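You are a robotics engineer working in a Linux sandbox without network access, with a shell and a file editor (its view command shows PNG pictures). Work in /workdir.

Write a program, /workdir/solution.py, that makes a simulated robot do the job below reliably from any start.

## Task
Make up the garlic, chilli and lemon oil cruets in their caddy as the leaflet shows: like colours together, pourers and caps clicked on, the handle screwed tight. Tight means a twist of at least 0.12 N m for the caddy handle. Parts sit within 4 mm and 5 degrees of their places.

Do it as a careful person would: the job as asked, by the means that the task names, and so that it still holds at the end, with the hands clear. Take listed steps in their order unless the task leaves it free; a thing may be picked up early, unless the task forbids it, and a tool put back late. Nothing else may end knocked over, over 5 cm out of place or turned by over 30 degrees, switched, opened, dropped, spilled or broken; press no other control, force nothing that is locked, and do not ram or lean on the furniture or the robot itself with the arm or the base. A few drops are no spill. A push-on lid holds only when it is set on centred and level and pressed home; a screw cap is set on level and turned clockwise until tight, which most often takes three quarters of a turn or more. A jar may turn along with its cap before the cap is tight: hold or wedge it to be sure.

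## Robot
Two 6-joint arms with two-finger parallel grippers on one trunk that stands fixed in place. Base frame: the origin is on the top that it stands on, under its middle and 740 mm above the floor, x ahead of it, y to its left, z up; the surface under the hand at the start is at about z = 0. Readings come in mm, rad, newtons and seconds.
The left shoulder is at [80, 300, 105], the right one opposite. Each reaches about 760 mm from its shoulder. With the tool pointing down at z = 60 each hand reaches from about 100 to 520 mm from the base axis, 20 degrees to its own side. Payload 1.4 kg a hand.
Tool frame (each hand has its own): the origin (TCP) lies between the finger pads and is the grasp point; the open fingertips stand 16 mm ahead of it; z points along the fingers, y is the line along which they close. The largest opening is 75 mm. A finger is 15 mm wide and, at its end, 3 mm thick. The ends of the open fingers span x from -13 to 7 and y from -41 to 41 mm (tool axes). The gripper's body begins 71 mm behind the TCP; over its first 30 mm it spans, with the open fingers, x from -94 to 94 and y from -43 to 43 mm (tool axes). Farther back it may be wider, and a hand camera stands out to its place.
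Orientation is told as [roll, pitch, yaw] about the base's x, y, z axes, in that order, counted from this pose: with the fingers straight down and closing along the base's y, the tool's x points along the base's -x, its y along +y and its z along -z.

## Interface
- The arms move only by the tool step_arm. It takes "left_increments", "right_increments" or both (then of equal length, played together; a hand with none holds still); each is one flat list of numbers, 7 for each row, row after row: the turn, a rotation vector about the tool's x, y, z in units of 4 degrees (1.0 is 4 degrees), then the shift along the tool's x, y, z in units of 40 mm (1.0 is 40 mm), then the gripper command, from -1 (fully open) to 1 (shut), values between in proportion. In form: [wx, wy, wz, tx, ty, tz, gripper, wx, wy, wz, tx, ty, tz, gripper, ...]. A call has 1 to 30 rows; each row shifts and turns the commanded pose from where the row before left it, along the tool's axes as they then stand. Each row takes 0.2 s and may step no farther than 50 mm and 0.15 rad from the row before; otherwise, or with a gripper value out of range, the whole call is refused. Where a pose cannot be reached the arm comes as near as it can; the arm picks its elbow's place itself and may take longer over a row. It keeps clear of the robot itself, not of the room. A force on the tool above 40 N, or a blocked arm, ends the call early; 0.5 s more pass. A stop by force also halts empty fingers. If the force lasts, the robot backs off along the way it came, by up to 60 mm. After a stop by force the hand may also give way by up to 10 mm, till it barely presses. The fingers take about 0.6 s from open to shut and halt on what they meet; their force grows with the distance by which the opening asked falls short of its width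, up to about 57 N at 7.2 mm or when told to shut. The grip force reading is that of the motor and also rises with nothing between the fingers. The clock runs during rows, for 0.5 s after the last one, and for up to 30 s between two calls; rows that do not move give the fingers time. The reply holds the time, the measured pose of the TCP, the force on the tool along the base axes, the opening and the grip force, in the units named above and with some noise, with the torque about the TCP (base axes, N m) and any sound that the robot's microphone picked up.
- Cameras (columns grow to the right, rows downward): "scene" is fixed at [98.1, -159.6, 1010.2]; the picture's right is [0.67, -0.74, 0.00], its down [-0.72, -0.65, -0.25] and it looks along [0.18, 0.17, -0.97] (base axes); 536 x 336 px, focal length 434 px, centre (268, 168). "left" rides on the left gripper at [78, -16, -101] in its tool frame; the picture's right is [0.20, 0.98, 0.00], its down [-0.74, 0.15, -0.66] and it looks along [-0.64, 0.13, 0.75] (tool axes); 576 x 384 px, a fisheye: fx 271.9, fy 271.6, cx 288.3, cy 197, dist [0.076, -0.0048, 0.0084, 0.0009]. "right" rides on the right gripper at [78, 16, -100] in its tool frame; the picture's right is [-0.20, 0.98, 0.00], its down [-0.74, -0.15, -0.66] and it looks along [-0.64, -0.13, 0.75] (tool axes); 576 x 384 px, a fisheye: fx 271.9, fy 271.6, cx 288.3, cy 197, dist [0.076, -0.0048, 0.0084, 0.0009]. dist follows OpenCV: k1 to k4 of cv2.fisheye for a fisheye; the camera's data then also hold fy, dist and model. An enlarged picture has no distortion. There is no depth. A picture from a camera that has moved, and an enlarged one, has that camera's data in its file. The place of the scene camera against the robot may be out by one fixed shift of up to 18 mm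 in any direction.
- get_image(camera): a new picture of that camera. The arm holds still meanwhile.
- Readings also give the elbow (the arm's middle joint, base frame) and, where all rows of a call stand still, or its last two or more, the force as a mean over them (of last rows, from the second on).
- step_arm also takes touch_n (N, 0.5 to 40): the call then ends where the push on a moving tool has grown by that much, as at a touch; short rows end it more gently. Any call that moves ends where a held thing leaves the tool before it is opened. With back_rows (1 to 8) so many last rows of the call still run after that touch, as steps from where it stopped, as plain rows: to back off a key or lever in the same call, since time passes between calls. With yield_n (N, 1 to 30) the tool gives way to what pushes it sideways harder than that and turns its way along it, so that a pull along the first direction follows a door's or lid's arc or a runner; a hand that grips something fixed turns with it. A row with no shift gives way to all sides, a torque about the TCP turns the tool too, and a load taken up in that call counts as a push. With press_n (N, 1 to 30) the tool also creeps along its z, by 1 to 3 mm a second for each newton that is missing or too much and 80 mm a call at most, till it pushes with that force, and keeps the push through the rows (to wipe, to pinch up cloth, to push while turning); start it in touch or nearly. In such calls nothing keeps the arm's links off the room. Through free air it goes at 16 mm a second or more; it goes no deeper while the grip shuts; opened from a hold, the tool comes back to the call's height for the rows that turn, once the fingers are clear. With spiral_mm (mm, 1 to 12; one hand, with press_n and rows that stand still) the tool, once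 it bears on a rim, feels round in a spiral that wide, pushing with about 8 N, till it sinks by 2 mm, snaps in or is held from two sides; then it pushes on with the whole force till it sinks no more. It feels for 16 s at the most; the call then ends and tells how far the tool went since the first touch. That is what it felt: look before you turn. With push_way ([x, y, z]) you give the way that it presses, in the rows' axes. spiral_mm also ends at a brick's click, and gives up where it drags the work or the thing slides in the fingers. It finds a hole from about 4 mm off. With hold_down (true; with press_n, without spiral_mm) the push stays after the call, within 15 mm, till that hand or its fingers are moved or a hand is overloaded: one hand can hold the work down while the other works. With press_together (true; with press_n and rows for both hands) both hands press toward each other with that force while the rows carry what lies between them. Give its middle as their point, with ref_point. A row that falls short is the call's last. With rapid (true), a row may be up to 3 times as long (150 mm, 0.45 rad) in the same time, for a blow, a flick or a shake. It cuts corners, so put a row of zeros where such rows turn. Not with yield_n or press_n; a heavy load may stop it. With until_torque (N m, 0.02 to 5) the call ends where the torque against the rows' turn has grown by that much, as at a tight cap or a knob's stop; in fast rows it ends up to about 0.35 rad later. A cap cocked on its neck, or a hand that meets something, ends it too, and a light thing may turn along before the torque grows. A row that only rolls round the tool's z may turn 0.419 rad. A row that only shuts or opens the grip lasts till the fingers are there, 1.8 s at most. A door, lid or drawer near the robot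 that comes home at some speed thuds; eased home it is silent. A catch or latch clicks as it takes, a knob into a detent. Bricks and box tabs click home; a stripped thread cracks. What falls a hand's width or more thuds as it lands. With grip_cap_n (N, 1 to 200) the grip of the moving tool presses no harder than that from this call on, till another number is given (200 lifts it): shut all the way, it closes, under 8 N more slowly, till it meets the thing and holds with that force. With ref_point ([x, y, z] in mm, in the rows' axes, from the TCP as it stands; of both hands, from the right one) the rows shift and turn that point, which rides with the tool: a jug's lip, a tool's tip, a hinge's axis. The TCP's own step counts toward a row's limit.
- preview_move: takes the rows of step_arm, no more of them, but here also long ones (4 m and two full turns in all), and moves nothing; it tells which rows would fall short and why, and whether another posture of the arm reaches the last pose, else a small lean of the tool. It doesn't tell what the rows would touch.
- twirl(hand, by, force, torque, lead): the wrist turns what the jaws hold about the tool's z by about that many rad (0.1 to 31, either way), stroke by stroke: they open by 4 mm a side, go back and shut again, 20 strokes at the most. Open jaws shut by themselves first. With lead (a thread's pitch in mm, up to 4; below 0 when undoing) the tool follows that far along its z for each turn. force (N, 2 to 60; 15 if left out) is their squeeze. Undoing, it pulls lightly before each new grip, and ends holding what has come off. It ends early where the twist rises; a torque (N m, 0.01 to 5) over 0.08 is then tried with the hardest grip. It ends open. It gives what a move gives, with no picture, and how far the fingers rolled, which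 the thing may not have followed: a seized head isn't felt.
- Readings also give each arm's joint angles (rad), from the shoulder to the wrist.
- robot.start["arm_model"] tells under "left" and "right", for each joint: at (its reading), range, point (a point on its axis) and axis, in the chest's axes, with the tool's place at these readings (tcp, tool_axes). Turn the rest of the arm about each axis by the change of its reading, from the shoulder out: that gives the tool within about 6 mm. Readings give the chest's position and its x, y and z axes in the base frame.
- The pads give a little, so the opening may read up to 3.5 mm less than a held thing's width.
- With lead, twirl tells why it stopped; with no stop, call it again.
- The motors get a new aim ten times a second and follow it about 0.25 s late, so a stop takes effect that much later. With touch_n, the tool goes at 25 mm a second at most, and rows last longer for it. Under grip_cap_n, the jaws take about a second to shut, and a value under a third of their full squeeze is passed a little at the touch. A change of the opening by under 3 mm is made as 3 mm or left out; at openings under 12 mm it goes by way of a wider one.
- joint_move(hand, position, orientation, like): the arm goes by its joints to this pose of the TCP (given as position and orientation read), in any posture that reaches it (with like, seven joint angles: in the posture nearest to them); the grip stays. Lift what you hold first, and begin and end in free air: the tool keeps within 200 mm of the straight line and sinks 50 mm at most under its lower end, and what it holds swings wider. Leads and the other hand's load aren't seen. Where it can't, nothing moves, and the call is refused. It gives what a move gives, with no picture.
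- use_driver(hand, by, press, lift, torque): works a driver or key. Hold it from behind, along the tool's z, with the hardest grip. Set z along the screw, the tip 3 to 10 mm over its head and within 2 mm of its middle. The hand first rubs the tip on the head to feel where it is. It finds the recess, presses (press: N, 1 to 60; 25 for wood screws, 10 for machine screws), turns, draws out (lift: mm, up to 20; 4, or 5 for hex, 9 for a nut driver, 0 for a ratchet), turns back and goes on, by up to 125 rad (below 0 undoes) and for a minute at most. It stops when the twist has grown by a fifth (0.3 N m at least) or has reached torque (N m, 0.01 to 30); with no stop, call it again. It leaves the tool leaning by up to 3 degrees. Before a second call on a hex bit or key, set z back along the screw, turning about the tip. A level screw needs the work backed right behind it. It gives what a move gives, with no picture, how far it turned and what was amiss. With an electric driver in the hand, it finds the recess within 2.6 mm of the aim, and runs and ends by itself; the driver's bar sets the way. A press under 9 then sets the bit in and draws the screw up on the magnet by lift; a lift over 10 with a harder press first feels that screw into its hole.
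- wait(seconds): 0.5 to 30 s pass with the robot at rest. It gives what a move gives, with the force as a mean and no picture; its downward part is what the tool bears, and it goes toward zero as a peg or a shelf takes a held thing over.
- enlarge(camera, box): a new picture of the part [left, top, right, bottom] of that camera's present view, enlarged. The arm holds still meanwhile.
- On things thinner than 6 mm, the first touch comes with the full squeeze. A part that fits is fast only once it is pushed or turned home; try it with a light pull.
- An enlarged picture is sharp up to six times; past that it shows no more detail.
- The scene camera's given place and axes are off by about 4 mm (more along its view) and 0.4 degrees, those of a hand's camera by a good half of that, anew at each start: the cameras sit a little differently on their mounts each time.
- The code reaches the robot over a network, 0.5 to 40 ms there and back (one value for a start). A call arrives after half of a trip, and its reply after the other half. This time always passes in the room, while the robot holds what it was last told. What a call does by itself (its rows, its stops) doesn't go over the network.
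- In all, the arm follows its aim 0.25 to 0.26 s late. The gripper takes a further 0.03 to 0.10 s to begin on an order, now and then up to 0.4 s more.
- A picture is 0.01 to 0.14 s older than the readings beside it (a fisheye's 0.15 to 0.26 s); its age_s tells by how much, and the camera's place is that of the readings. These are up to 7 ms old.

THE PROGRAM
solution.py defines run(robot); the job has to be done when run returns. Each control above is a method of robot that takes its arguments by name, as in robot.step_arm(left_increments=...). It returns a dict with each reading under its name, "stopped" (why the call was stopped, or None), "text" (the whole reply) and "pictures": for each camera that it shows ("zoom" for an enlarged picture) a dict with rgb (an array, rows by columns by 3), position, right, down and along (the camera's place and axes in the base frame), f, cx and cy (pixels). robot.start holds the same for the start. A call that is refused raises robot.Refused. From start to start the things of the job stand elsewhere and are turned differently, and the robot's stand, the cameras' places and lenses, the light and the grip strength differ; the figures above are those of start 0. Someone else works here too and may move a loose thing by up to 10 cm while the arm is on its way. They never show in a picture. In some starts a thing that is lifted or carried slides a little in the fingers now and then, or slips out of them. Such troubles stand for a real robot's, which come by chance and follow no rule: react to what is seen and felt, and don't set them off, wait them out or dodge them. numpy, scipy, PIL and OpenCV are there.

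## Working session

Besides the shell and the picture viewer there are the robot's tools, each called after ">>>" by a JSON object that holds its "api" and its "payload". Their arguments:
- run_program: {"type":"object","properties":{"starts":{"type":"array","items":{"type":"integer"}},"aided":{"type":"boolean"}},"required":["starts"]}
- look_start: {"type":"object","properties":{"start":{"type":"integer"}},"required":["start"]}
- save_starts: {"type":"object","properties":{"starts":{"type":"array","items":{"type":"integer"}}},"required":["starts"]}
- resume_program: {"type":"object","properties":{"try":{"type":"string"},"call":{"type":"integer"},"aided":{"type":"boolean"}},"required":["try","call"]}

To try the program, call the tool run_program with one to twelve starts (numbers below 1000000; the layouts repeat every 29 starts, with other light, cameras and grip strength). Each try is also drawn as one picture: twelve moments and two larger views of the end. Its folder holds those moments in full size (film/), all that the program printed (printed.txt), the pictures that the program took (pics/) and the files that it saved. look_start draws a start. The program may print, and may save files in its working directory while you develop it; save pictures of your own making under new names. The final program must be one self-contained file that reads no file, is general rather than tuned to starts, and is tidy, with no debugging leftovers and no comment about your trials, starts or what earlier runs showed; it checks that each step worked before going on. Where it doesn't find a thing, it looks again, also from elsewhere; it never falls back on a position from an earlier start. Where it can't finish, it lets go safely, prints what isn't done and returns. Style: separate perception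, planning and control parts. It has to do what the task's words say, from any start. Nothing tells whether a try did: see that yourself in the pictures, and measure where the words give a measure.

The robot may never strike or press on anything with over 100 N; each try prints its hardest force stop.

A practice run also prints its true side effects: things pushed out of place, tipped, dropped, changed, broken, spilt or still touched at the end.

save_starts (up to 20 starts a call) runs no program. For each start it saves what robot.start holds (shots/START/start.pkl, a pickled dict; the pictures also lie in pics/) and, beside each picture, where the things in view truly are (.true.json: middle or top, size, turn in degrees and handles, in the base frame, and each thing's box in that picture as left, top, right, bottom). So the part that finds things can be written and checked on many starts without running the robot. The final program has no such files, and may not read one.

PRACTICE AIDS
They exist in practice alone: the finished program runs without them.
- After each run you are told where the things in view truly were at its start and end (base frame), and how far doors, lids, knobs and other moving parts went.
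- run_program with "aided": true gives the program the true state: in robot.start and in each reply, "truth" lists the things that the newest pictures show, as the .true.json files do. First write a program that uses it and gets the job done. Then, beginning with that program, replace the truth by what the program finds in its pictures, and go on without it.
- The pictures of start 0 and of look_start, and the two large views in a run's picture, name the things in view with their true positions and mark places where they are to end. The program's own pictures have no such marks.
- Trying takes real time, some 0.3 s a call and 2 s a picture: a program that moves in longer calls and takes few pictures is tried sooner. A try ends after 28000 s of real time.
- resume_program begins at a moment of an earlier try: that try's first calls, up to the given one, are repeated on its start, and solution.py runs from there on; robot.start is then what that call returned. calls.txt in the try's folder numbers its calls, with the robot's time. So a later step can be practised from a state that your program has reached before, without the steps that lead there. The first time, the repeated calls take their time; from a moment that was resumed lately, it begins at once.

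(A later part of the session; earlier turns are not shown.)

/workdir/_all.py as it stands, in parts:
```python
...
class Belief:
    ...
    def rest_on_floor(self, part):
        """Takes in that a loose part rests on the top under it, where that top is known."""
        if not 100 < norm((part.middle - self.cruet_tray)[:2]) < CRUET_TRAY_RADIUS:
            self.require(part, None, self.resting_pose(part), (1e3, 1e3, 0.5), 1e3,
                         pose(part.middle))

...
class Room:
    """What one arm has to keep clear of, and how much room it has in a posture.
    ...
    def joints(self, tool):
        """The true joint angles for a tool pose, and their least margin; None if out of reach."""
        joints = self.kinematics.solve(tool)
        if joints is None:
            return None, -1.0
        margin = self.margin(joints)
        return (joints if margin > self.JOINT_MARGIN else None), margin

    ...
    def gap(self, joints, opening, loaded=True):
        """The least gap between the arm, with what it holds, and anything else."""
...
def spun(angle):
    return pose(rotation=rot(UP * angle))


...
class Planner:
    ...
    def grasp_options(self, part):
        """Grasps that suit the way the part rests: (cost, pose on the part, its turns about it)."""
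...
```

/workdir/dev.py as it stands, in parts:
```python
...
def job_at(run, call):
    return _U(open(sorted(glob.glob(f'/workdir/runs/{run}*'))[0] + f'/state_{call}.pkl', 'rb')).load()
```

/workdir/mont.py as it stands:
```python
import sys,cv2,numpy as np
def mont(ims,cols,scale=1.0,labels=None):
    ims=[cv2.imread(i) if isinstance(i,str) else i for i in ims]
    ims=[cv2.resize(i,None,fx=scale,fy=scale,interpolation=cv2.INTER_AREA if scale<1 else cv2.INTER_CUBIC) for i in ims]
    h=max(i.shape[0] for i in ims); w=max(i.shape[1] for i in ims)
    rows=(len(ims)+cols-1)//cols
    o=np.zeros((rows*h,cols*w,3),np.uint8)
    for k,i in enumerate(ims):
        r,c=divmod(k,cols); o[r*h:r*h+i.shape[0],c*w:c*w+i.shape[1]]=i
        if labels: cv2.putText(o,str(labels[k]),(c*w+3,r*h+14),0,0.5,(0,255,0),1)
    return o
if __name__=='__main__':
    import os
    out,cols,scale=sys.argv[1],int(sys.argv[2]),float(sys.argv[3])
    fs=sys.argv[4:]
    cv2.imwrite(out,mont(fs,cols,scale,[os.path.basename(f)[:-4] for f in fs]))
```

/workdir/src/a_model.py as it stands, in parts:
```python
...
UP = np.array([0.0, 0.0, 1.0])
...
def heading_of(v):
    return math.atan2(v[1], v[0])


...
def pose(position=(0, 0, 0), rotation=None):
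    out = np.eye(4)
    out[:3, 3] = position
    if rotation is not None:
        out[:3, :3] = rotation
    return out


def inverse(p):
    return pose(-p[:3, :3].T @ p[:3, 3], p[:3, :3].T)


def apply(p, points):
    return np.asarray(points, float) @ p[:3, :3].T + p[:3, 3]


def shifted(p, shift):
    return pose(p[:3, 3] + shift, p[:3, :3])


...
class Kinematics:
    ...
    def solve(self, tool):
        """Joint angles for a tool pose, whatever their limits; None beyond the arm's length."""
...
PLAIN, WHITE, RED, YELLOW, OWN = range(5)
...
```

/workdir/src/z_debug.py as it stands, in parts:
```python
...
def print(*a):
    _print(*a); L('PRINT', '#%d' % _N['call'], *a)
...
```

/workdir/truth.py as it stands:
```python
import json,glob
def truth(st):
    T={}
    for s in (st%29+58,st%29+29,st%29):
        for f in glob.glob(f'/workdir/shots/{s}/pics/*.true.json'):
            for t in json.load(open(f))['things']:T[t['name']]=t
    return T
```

```bash
cd /workdir && sed -n "1170,1182p" runs/024_start30/log.txt | sed -E 's/M=\[[^]]*\] //; s/, / /g; s/ +/ /g' | cut -c1-190; echo; n=$(grep -n "== close_on.*yellow infuser" runs/024_start22/log.txt | head -1 | cut -d: -f1); sed -n "$n,$((n+42))p" runs/024_start22/log.txt | sed -E 's/M=\[[^]]*\] //; s/, / /g; s/ +/ /g' | cut -c1-190
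```

```text
#509 step l n=2 t=658.0 p=[382.1 435.1 218.4] F=[0.9 -0.5 0.9] w=43.8 
#510 PIC 125 {'camera': 'left' 'box': [180 21 391 232]}
 handle seen m0.97 t1.0 s1 v0.67 b1.4; d [ 0.29 0.07 -0. ] at [379.2 437.6 113.8] lean 0.2 true [385. 435. 114.] 0
== close_on ['' 'handle'] cpu 91
#511 step l n=3 t=659.5 p=[382.2 434.9 218.5] F=[0.61 0.46 0.36] w=27.0 
#512 step l n=4 t=661.1 p=[381.3 435.4 250.4] F=[0.7 0.1 0.8] w=18.9 stopped in row 4 (left hand): the held thing left the tool; the commanded pose is now the measured one stopped in row 4 (
PRINT #512 Trying again: the left hand was stopped: stopped in row 4 (left hand): the held thing left the tool; the commanded pose is now the measured one
PRINT #512 Trying again: the handle slipped out of the fingers
#513 step l n=20 t=666.9 p=[210.1 145.9 326.4] F=[-0.1 0.2 0.9] w=75.0 
#514 PIC 126 {'camera': 'left'}
 yellow pourer seen m0.94 t0.9 s0 v0.31 b3.3; d [ 0.1 -0.56 0.93] at [290.8 110.6 147.1] lean 0.3 true [294. 109. 147.] 0
 yellow cap seen m0.86 t1.0 s0 v1.00 b0.3; d [ 0.07 0.08 -0.01] at [291. 110.6 171.3] lean 0.3 true [294. 109. 171.] 0
 white pourer seen m0.97 t1.5 s1 v0.24 b0.5; d [0.11 0.21 0.39] at [251.2 191.6 146.6] lean 0.3 true [254. 190. 147.] 0

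== close_on ['' 'yellow infuser'] cpu 50
#238 step r n=3 t=361.1 p=[382.3 -419.5 113.3] F=[-0.53 0.27 -0.04] w=23.2 
#239 step r n=4 t=362.5 p=[381.4 -418.9 139.3] F=[-0.9 0.3 -1.2] w=23.2 
== carry ['yellow infuser'] cpu 50
#240 step r n=23 t=364.4 p=[342.2 -401.9 231.7] F=[-0.3 -0.9 -1.7] w=16.0 stopped in row 5 (right hand): the held thing left the tool; the commanded pose is now the measured one stopped in r
PRINT #240 Trying again: the right arm did not get through: stopped in row 5 (right hand): the held thing left the tool; the commanded pose is now the measured one
PRINT #240 Trying again: the yellow infuser slipped out of the fingers
#241 step r n=21 t=370.4 p=[238.1 -383.2 305.7] F=[0.6 -0.3 0.9] w=16.0 
#242 step l n=20 t=375.2 p=[175.5 22.0 326.0] F=[-0.4 0.1 -0.5] w=74.9 
#243 PIC 61 {'camera': 'left'}
 caddy seen m0.79 t0.8 s0 v0.32 b5.7; d [ 0.36 -1.16 1.37] at [ 231.5 -158. 15.2] lean 0.1 true [ 233. -155. 15.] 0
 red pourer seen m0.86 t0.9 s0 v0.84 b1.4; d [ 0.36 -0.2 -0.61] at [ 302.4 -499.5 33. ] lean 0.1 true [ 308. -496. 33.] 0
 yellow pourer seen m0.31 t0.7 s0 v0.58 b0.4; m0.77 t0.7 s2 v0.59 b5.0; d [ 1.98 7.2 -0.14] at [ 307. -336.4 32.9] lean 0.3 true [ 310. -332. 33.] 0
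 red infuser seen m0.73 t0.8 s1 v0.89 b0.7; d [-0.03 -0.01 0.5 ] at [ 279. -135.1 93.6] lean 0.3 true [ 280. -132. 94.] 0
 red cruet seen m0.53 t0.4 s0 v0.76 b0.3; m0.62 t0.4 s0 v0.77 b2.8; d [0.06 0.04 0.04] at [ 278.8 -135.2 71.9] lean 0.1 true [ 280. -132. 72.] 0
 yellow cruet seen m0.53 t0.5 s0 v0.50 b0.4; m0.51 t0.4 s0 v0.50 b3.3; d [-0.01 -0.04 0.02] at [ 188.9 -129.1 72. ] lean 0.1 true [ 190. -127. 72.] 0
 red cap seen m0.96 t1.0 s0 v1.00 b0.4; d [-0.01 -0.03 -0.02] at [ 237.8 -420.4 15.1] lean 0.0 true [ 243. -418. 15.] 0
 yellow cap seen m0.83 t1.0 s0 v1.00 b0.4; d [ 0.08 -0.04 0.04] at [ 213.1 -522.4 12. ] lean 90.0 true [ 219. -520. 11.] 90
 white pourer seen m0.80 t1.9 s0 v0.66 b0.3; d [-0.03 0.07 0.16] at [ 303.7 -421.6 33. ] lean 0.2 true [ 309. -419. 33.] 0
 white infuser seen m0.69 t1.4 s0 v0.87 b0.4; m0.71 t1.5 s0 v0.90 b2.9; d [ 0.14 -0.01 -0.1 ] at [ 229.3 -210.2 93.8] lean 0.6 true [ 232. -207. 94.] 0
 white cruet seen m0.80 t0.2 s0 v0.76 b0.2; d [ 0.06 -0.04 -0.03] at [ 228.3 -210.1 71.8] lean 0.1 true [ 230. -207. 72.] 0
 white cap seen m0.83 t1.6 s0 v1.00 b0.3; d [ 0.03 -0.1 0.05] at [ 238.9 -350.7 15. ] lean 0.0 true [ 243. -348. 15.] 0
 handle seen m0.99 t1.0 s1 v0.41 b0.8; d [0.02 0.52 0.63] at [385.1 139.1 113.8] lean 0.2 true [384. 143. 114.] 0
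 tray seen m0.86 t1.0 s0 v0.74 b0.3; d [-0.03 -0. 0.01] at [ 312.4 -421.9 5.2] lean 0.2 true [ 317. -418. 13.] 0
 FIND yellow infuser False m0.61 t0.9 s0 v0.40 b0.0; m0.53 t1.0 s0 v0.34 b0.0; m0.66 t0.6 s0 v0.44 b0.0; 
#244 step l n=20 t=385.4 p=[231.2 379.8 300.6] F=[0.7 0.2 1.0] w=74.9 
#245 step r n=26 t=391.3 p=[226.2 -413.9 331.2] F=[0.1 0.7 0.2] w=74.9 
#246 PIC 62 {'camera': 'right'}
 caddy seen m0.81 t0.9 s2 v0.42 b3.8; d [-3.11 -1.36 -1.63] at [ 231.2 -158.3 15.2] lean 0.1 true [ 233. -155. 15.] 0
 red pourer seen m0.90 t0.9 s1 v1.00 b1.6; d [ 1.59 -0.01 1.24] at [ 302. -499.7 33. ] lean 0.1 true [ 308. -496. 33.] 0
 yellow pourer seen m0.69 t0.7 s0 v1.00 b1.3; m0.69 t0.7 s0 v1.00 b5.2; d [-0.27 0.4 -0.04] at [ 306.1 -335.7 33. ] lean 0.2 true [ 310. -332. 33.] 0
 red cap seen m0.96 t1.0 s0 v1.00 b0.4; d [ 0.01 -0.04 0.02] at [ 237.4 -420.6 15.1] lean 0.0 true [ 243. -418. 15.] 0
 yellow cap seen m0.83 t1.0 s1 v1.00 b0.4; d [-0.14 0.23 -0.31] at [ 212.6 -522.4 12. ] lean 90.0 true [ 219. -520. 11.] 90
 white pourer seen m0.68 t1.5 s1 v1.00 b0.3; m0.76 t1.5 s0 v1.00 b4.9; d [ 0.1 -0.11 0.09] at [ 303.3 -421.9 33. ] lean 0.2 true [ 309. -419. 33.] 0
 white infuser seen m0.69 t1.5 s0 v0.84 b0.5; m0.70 t1.5 s0 v0.84 b2.4; d [ 0.09 -0.06 0.05] at [ 228.9 -210.5 93.7] lean 0.6 true [ 232. -207. 94.] 0
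 white cruet seen m0.71 t0.5 s0 v0.75 b0.2; d [-0.02 -0.04 0.02] at [ 227.7 -210.4 71.8] lean 0.1 true [ 230. -207. 72.] 0
 white cap seen m0.86 t2.0 s0 v1.00 b0.3; d [ 0.04 -0.05 -0.11] at [ 238.5 -351. 15. ] lean 0.0 true [ 243. -348. 15.] 0
 tray seen m0.56 t1.0 s0 v0.93 b0.4; d [ 0.03 0.02 -0.1 ] at [ 311.9 -422.3 5.2] lean 0.2 true [ 317. -418. 13.] 0
 FIND yellow infuser False m0.33 t0.6 s0 v1.00 b0.0; m0.39 t0.8 s0 v0.57 b0.0; m0.32 t0.4 s0 v0.64 b0.0; 
#247 step r n=16 t=399.3 p=[316.0 -382.8 310.7] F=[-0.4 -0.5 -0.9] w=74.9 
#248 PIC 63 {'camera': 'right'}
 red pourer seen m0.86 t0.9 s0 v1.00 b3.6; d [ 0.11 -0.13 -0.24] at [ 301.9 -499.9 33. ] lean 0.1 true [ 308. -496. 33.] 0
 yellow pourer seen m0.82 t0.7 s1 v1.00 b0.9; d [-0.56 -0.35 -0.88] at [ 305.7 -335.8 32.9] lean 0.2 true [ 310. -332. 33.] 0
```

```bash
cd /workdir && python3 mont.py m.png 2 0.9 runs/024_start22/ov/06[1-4].jpg; grep -n "caddy is not" runs/024_start22/log.txt | cut -c1-100;  n=$(grep -n "caddy is not" runs/024_start22/log.txt | head -1 | cut -d: -f1); sed -n "$((n-12)),$((n))p" runs/024_start22/log.txt | sed -E 's/M=\[[^]]*\] //; s/, / /g; s/ +/ /g' | cut -c1-190
```

```text
467:PRINT #194 Trying again: the caddy is not where it was
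 red cruet hidden m0.45 t0.0 s0 v0.19 b2.8; m0.47 t0.0 s0 v0.19 b4.2; d [0. 0. 0.] at [ 278.7 -134.8 71.8] lean 0.3 true [ 280. -132. 72.] 0
 handle seen m0.83 t1.0 s0 v0.89 b4.2; d [-0.33 -0.17 -0.55] at [385.2 138.9 113.8] lean 0.1 true [384. 143. 114.] 0
== insert ['' 'red infuser'] cpu 38
#191 step r n=2 t=291.9 p=[274.4 -131.4 247.8] F=[-0.1 -0.2 0.0] w=23.2 
#192 step r n=2 t=292.8 p=[275.3 -129.7 247.4] F=[-1.3 -1.6 -2.3] w=23.2 
#193 PIC 48 {'camera': 'right' 'box': [174 0 390 216]}
 red cruet seen m0.54 t0.0 s1 v0.42 b1.6; m0.57 t0.0 s0 v0.42 b2.9; d [1.05 0.68 0.44] at [ 278.7 -134.7 71.9] lean 0.2 true [ 280. -132. 72.] 0
 red infuser seen m0.79 t0.6 s1 v0.85 b0.3; d [0.02 0.05 0.06] at [ 278.5 -133.9 185. ] lean 1.0 true [ 280. -131. 186.] 1
 REL red infuser off [-0.03 0.13 91.14] lean 0.8 sig [0.64 0.37 0.78] true [ 0. 1. 114.]
#194 PIC 49 {'camera': 'right' 'box': [174 0 391 217]}
 red cruet missing m0.49 t0.0 s0 v0.42 b0.2; m0.57 t0.0 s0 v0.42 b3.2; d [0. 0. 0.] at [ 278.7 -134.7 71.9] lean 0.2 true [ 280. -132. 72.] 0
 red infuser seen m0.81 t0.7 s0 v0.85 b0.2; d [-0.01 0.02 0.01] at [ 278.5 -133.8 185. ] lean 1.0 true [ 280. -131. 186.] 1
PRINT #194 Trying again: the caddy is not where it was
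```

View /workdir/m.png

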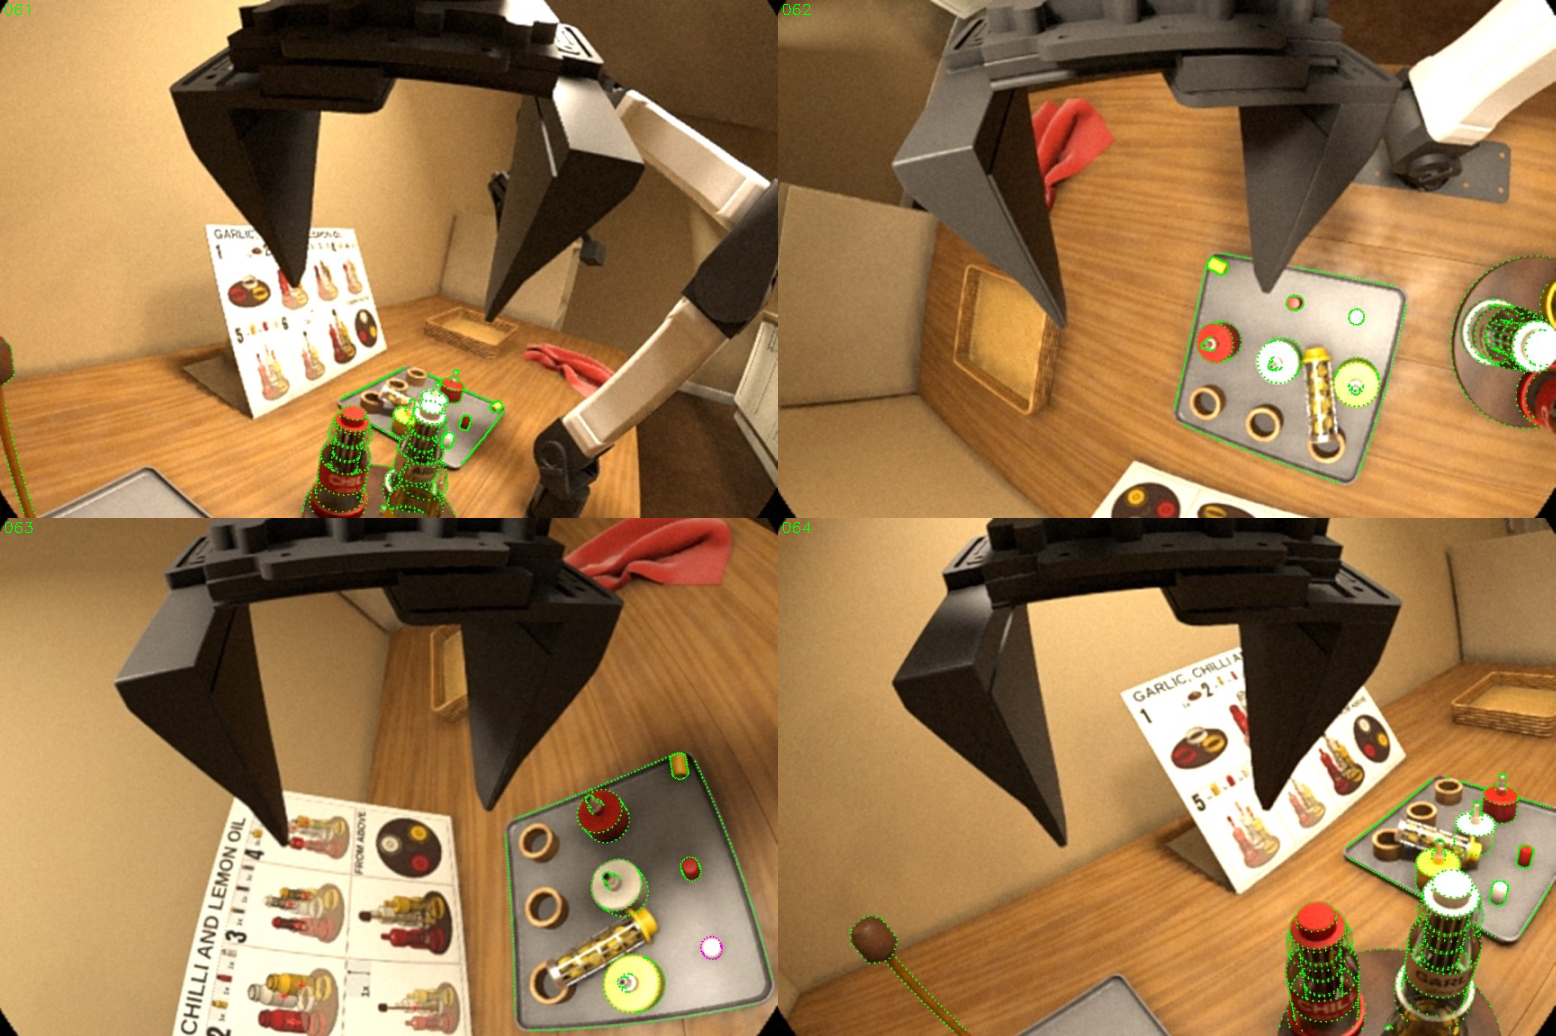

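```bash
cd /workdir && for d in runs/024_*; do echo $d $(stat -c %y $d/ov/001.jpg | cut -c12-19) $(stat -c %y $d/log.txt | cut -c12-19); done; grep -n "yellow cap" runs/024_start9/log.txt | tail -4 | sed 's/  */ /g' | cut -c1-170; ls runs/024_start9/state_43*; awk '/== release.*handle.\] /{f=1} f' runs/024_start2/log.txt | grep -E "PIC|red cap|PRINT" | sed 's/  */ /g' | cut -c1-170 | head -20
```

```text
runs/024_start2 13:51:02 14:30:22
runs/024_start22 13:51:34 14:06:21
runs/024_start28 13:51:06 14:25:45
runs/024_start30 13:51:03 14:24:48
runs/024_start5 13:51:29 14:26:59
runs/024_start9 13:51:03 14:09:42
1039:== make_up ['yellow cap'] cpu 83
1040:== pick ['yellow cap'] cpu 83
1041:PLAN yellow cap None
1042:PRINT #435 Stopped, since there is no way to take the yellow cap. Not done: yellow cap, handle
runs/024_start9/state_435.pkl
#725 PIC 142 {'camera': 'left'}
 red cap hidden m0.81 t1.0 s29 v0.86 b1.6; d [0. 0. 0.] at [125. 99.4 172.4] lean 1.8 true [138. 92. 171.] 0
#727 PIC 143 {'camera': 'left'}
 red cap missing m0.41 t1.0 s3 v1.00 b1.7; m0.55 t1.0 s3 v1.00 b2.3; d [0. 0. 0.] at [146. 94.5 171.4] lean 7.1 true [138. 92. 171.] 0
#729 PIC 144 {'camera': 'left'}
 red cap missing m0.34 t1.0 s2 v1.00 b1.8; m0.53 t1.0 s10 v0.78 b2.4; d [0. 0. 0.] at [152. 94.4 174.1] lean 6.6 true [138. 92. 171.] 0
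#731 PIC 145 {'camera': 'left'}
 red cap missing m0.48 t1.0 s13 v0.81 b1.9; m0.56 t1.0 s9 v0.81 b2.4; d [0. 0. 0.] at [140.6 77. 174.8] lean 6.6 true [138. 92. 171.] 0
== make_up ['red cap'] cpu 122
#733 PIC 146 {'camera': 'left'}
#735 PIC 147 {'camera': 'left'}
#739 PIC 148 {'camera': 'right'}
#742 PIC 149 {'camera': 'left'}
#744 PIC 150 {'camera': 'left'}
 FIND red cap True m0.72 t1.0 s0 v0.46 b0.0; m0.65 t1.0 s1 v0.54 b0.0; m0.65 t1.0 s0 v0.71 b0.0; (array([312. , 42.1, 9.9]), 'lean 90')
#747 PIC 151 {'camera': 'left'}
 red cap missing m0.02 t0.0 s0 v1.00 b1.4; m0.03 t0.0 s0 v1.00 b4.8; d [0. 0. 0.] at [312. 42. 9.9] lean 90.0 true [138. 92. 171.] 0
 FIND red cap False - m0.39 t1.0 s0 v1.00 b0.0; - 
#749 PIC 152 {'camera': 'left'}
 FIND red cap False m0.32 t0.4 s0 v1.00 b0.0; m0.39 t0.4 s0 v1.00 b0.0; m0.39 t0.5 s0 v1.00 b0.0; 
```

```bash
cd /workdir && sed -n '/^#723/,/^#729/p' runs/024_start2/log.txt | sed -E 's/M=\[[^]]*\] //; s/, / /g; s/ +/ /g' | cut -c1-160;  python3 mont.py m.png 2 0.8 runs/024_start2/ov/14[2-5].jpg
```

```text
#723 step l n=3 t=1116.7 p=[170.7 109.2 257.5] F=[0.4 1.0 -0.3] w=40.3 
#724 step l n=20 t=1122.1 p=[180.0 83.0 299.1] F=[1.1 0.9 -0.5] w=75.1 
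#725 PIC 142 {'camera': 'left'}
 caddy seen m0.53 t0.6 s0 v0.57 b3.1; m0.67 t0.6 s0 v0.59 b6.0; d [0.17 1.41 0.46] at [176. 119.8 15.2] lean 0.7 true [184. 117. 15.] 0
 red pourer seen m0.69 t0.8 s0 v0.85 b1.4; m0.71 t0.8 s0 v0.85 b2.2; d [ 0.01 0.38 -0.17] at [132.3 93.7 148.8] lean 1.0 true [138. 92. 147.] 0
 yellow pourer seen m0.80 t0.9 s1 v0.82 b0.6; d [0.1 0.51 0.97] at [222.5 94.1 146.8] lean 0.9 true [228. 89. 147.] 0
 red cruet seen m0.35 t0.4 s1 v0.49 b0.6; m0.75 t0.5 s3 v0.54 b2.5; d [-3.39 2.12 -0.02] at [128. 95.2 73.6] lean 2.4 true [138. 92. 72.] 0
 yellow cruet seen m0.65 t0.7 s0 v0.61 b0.3; m0.67 t0.6 s0 v0.60 b2.3; d [0.06 0.03 0.12] at [221.2 93.9 71.3] lean 0.9 true [228. 89. 72.] 0
 red cap hidden m0.81 t1.0 s29 v0.86 b1.6; d [0. 0. 0.] at [125. 99.4 172.4] lean 1.8 true [138. 92. 171.] 0
 yellow cap seen m0.85 t1.0 s0 v1.00 b0.3; d [-0.01 0.02 -0.06] at [222.7 94.2 171.1] lean 0.8 true [228. 89. 171.] 0
 white pourer seen m0.88 t0.7 s1 v0.75 b0.4; d [ 0.37 0.03 -0.34] at [179.2 172.3 147.2] lean 0.9 true [186. 169. 147.] 0
 white cruet seen m0.70 t0.3 s0 v0.58 b0.2; m0.73 t0.3 s8 v0.65 b2.3; d [0.05 0.04 0.03] at [177.9 172.3 71.7] lean 0.9 true [186. 169. 72.] 0
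 white cap seen m0.62 t0.7 s3 v0.83 b0.4; m0.74 t0.8 s1 v0.78 b1.5; d [ 0.88 -0.67 0.86] at [179.7 172.4 172.5] lean 1.5 true [186. 169. 171.] 0
 handle seen m0.83 t1.0 s0 v0.88 b0.5; d [ 0.2 -0.16 -0.03] at [177.7 120.9 124.2] lean 0.9 true [184. 117. 124.] 0
 tray seen m0.76 t1.0 s0 v0.51 b2.8; d [ 0.38 0.48 -0.25] at [ 270.3 -152.5 4.7] lean 0.3 true [ 274. -156. 13.] 0
#726 step l n=5 t=1126.0 p=[236.5 79.6 285.0] F=[-1.4 0.3 -1.1] w=75.1 
#727 PIC 143 {'camera': 'left'}
 caddy seen m0.64 t0.2 s0 v0.47 b2.7; m0.63 t0.2 s0 v0.47 b5.7; d [ 0.09 -0.03 0.12] at [176.1 120.3 15.3] lean 0.8 true [184. 117. 15.] 0
 red pourer seen m0.26 t0.7 s1 v0.88 b1.2; m0.76 t0.9 s14 v0.91 b2.0; d [ 7.8 -2.61 -0.89] at [133.2 94.9 148.3] lean 3.1 true [138. 92. 147.] 0
 yellow pourer seen m0.93 t0.9 s1 v0.86 b0.5; d [-0.12 0.33 0.15] at [222.7 93.8 146.7] lean 0.9 true [228. 89. 147.] 0
 red cruet seen m0.42 t0.5 s0 v0.36 b0.5; m0.85 t0.4 s5 v0.50 b2.3; d [ 5.75 -0.87 0.43] at [134.1 93.9 73.9] lean 3.0 true [138. 92. 72.] 0
 yellow cruet seen m0.62 t0.5 s0 v0.55 b0.2; m0.62 t0.5 s0 v0.54 b2.3; d [0.05 0. 0.01] at [221.4 93.4 71.2] lean 1.0 true [228. 89. 72.] 0
 red cap missing m0.41 t1.0 s3 v1.00 b1.7; m0.55 t1.0 s3 v1.00 b2.3; d [0. 0. 0.] at [146. 94.5 171.4] lean 7.1 true [138. 92. 171.] 0
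 yellow cap seen m0.82 t1.0 s0 v1.00 b0.2; d [-0.01 0.01 0.05] at [223. 93.9 171.1] lean 0.9 true [228. 89. 171.] 0
 white pourer seen m0.90 t1.2 s0 v0.48 b0.3; d [ 0.06 -0.04 -0.39] at [179.1 172.1 147.1] lean 1.0 true [186. 169. 147.] 0
 white cruet seen m0.84 t0.5 s0 v0.25 b0.2; d [ 0.03 0. -0.02] at [177.8 171.9 71.5] lean 0.9 true [186. 169. 72.] 0
 white cap seen m0.76 t1.5 s3 v1.00 b0.6; d [-0.54 -0.71 -0. ] at [179.1 171.5 172.6] lean 1.4 true [186. 169. 171.] 0
 handle seen m0.86 t1.0 s0 v1.00 b0.3; d [0. 0.05 0.11] at [177.5 120.6 124.2] lean 0.9 true [184. 117. 124.] 0
 tray seen m0.75 t1.0 s0 v0.49 b1.4; d [-0. 0.07 -0.09] at [ 270.3 -152.5 4.7] lean 0.3 true [ 274. -156. 13.] 0
#728 step l n=9 t=1129.9 p=[295.2 50.6 324.5] F=[-1.4 0.3 -0.9] w=75.1 
#729 PIC 144 {'camera': 'left'}
```

View /workdir/m.png

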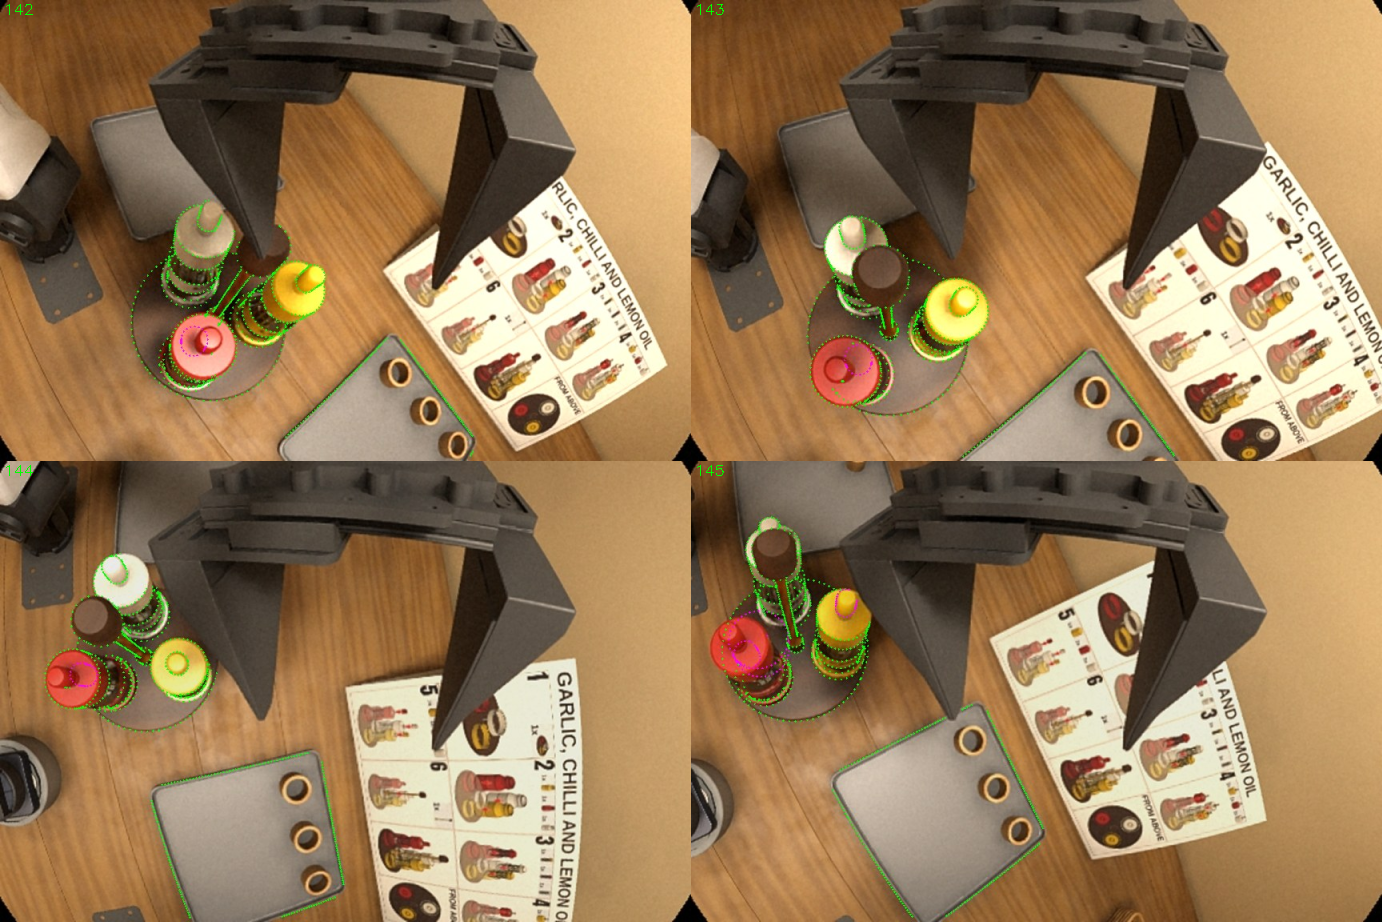

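```bash
cd /workdir
cat > t9.py <<'EOF'
exec(open('dev.py').read())
job=job_at('024_start9',435); b=job.belief; pl=job.planner
part=b.part('cap',YELLOW)
b.rest_on_floor(part)
print(part.middle, np.degrees(heading_of(part.pose[:3,2])), b.tray.pose[:3,3], np.degrees(heading_of(b.tray.pose[:3,0])), apply(inverse(b.tray.pose),part.middle))
room=Room(b,'right',[],alone=True)
for cost,grasp,turns in list(pl.grasp_options(part))[16:32]:
    tool=part.pose@spun(turns[0])@grasp
    out=[]
    for up in (0,10,25,45):
        j,m=room.joints(shifted(tool,UP*up)); out.append('%.0f/%s'%(np.degrees(m), '-' if j is None else '%.1f'%room.gap(j,27,False)))
    print('%.0f'%np.degrees(np.arctan2(-grasp[2,0],-grasp[2,2])),cost,out, np.degrees(room.kinematics.solve(tool)).round())
EOF
python3 t9.py; grep -n "yellow cap" runs/024_start9/log.txt | head -5 | sed 's/  */ /g' | cut -c1-170; grep -h "yellow cap" runs/024_start*/log.txt | grep "lean 9\|lean 8" | awk '{print $(NF-1)}' | sort | uniq -c; grep -h "WAY" runs/024_start*/log.txt | cut -c1-120
```

```text
[ 184.69 -185.84    8.18] 94.75251152369435 [ 312.27 -108.28    0.12] -0.0911599960922741 [-127.48  -77.75    7.77]
55 1.2 ['20/0.3', '18/7.2', '15/17.9', '10/36.2'] [ 66.  21. 120.  70. 106. -24.]
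-50 1.2 ['-34/-', '-34/-', '-34/-', '-34/-'] [ 59.   7. 127.  79. 112. 151.]
-45 1.2 ['-37/-', '-37/-', '-37/-', '-37/-'] [ 61.  12. 125.  83. 113. 155.]
60 1.2 ['23/0.3', '21/7.2', '17/17.8', '13/36.1'] [ 65.  17. 123.  67. 104. -27.]
-55 1.2 ['-30/-', '-30/-', '-30/-', '-30/-'] [ 57.   3. 130.  76. 111. 147.]
65 1.2 ['26/0.4', '24/7.2', '20/17.7', '15/36.0'] [ 63.  12. 126.  64. 103. -29.]
-60 1.2 ['-26/-', '-26/-', '-26/-', '-26/-'] [ 54.  -2. 133.  73. 109. 143.]
75 1.2 ['31/0.4', '29/7.1', '25/17.6', '20/35.9'] [ 60.   2. 131.  59.  98. -34.]
-75 1.2 ['-12/-', '-12/-', '-12/-', '-12/-'] [ 44. -16. 141.  64. 102. 130.]
90 1.2 ['36/-0.5', '35/7.0', '31/17.4', '26/35.6'] [ 52. -11. 139.  52.  90. -42.]
-90 1.2 ['3/-0.5', '3/7.0', '3/16.9', '3/16.9'] [ 29. -25. 148.  57.  90. 114.]
105 1.2 ['30/-0.5', '32/6.9', '34/17.2', '30/35.4'] [ 41. -23. 146.  48.  78. -53.]
-105 1.2 ['21/-0.4', '21/7.1', '21/13.8', '21/13.8'] [ 10. -27. 153.  53.  75.  96.]
120 1.2 ['24/-0.5', '26/6.8', '30/17.0', '30/32.4'] [ 25. -30. 151.  48.  62. -67.]
-120 1.2 ['20/-0.2', '21/7.2', '24/14.0', '26/14.0'] [ -7. -19. 156.  50.  61.  77.]
-135 1.2 ['20/0.0', '21/7.3', '23/13.8', '25/13.8'] [-19.  -2. 156.  48.  50.  58.]
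18: FIND yellow cap True m0.91 t1.0 s3 v1.00 b0.0; - m0.91 t1.0 s0 v1.00 b0.0; (array([ 186.3, -183.7, 9.9]), 'lean 90')
26: yellow cap seen m0.84 t1.0 s0 v0.41 b1.0; d [-0.11 -0.32 0.05] at [ 179. -184.8 10.1] lean 90.0 true [ 193. -184. 7.] 90
43: yellow cap seen m0.79 t1.0 s2 v1.00 b0.8; d [-0.46 -0.46 -1.47] at [ 186.7 -186.7 9.2] lean 90.0 true [ 193. -184. 7.] 90
80: yellow cap seen m0.81 t0.9 s1 v0.47 b0.6; d [-0.16 -0.18 -0.39] at [ 185.9 -188.2 9. ] lean 90.0 true [ 193. -184. 7.] 90
216: yellow cap seen m0.87 t1.0 s2 v1.00 b0.4; d [ 0.09 -0.48 -0.88] at [ 184.4 -187.3 8.5] lean 90.0 true [ 193. -184. 7.] 90
      6 'lean
     81 11.]
     26 12.]
      1 54.]
      1 56.]
     18 7.]
    WAY 0.18 m0.94 t1.0 s0 v1.00 b0.0; m0.76 t0.9 s0 v1.00 b0.0; head 118
    WAY 0.19 m0.93 t1.0 s0 v1.00 b0.0; m0.74 t0.9 s0 v1.00 b0.0; head 118
    WAY 0.19 m0.94 t1.0 s0 v1.00 b0.0; m0.74 t0.9 s0 v1.00 b0.0; head 118
    WAY 0.26 m0.96 t1.0 s0 v1.00 b0.0; m0.70 t0.9 s1 v1.00 b0.0; head 40
    WAY 0.24 m0.95 t1.0 s0 v1.00 b0.0; m0.71 t0.9 s1 v1.00 b0.0; head 40
    WAY 0.27 m0.94 t1.0 s0 v1.00 b0.0; m0.67 t0.8 s0 v1.00 b0.0; head 40
    WAY 0.06 m0.92 t0.9 s0 v1.00 b0.0; m0.87 t0.9 s0 v1.00 b0.0; head -113
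    WAY 0.13 m0.89 t0.8 s0 v1.00 b0.0; m0.76 t1.0 s0 v1.00 b0.0; head -113
    WAY 0.07 m0.70 t0.9 s0 v1.00 b0.0; m0.64 t0.9 s0 v1.00 b0.0; head -113
    WAY -0.21 m0.76 t0.9 s0 v1.00 b0.0; m0.97 t1.0 s0 v1.00 b0.0; head 15
    WAY 0.16 m0.84 t0.9 s0 v1.00 b0.0; m0.68 t0.9 s0 v1.00 b0.0; head -166
    WAY 0.17 m0.86 t0.8 s0 v1.00 b0.0; m0.70 t1.0 s0 v1.00 b0.0; head -166
    WAY 0.18 m0.88 t0.8 s0 v1.00 b0.0; m0.70 t1.0 s0 v1.00 b0.0; head -166
    WAY 0.17 m0.95 t1.0 s1 v1.00 b0.0; m0.77 t0.9 s0 v1.00 b0.0; head -76
    WAY 0.17 m0.95 t1.0 s1 v1.00 b0.0; m0.78 t0.9 s0 v1.00 b0.0; head -76
    WAY 0.18 m0.95 t1.0 s1 v1.00 b0.0; m0.77 t0.8 s0 v1.00 b0.0; head -76
```

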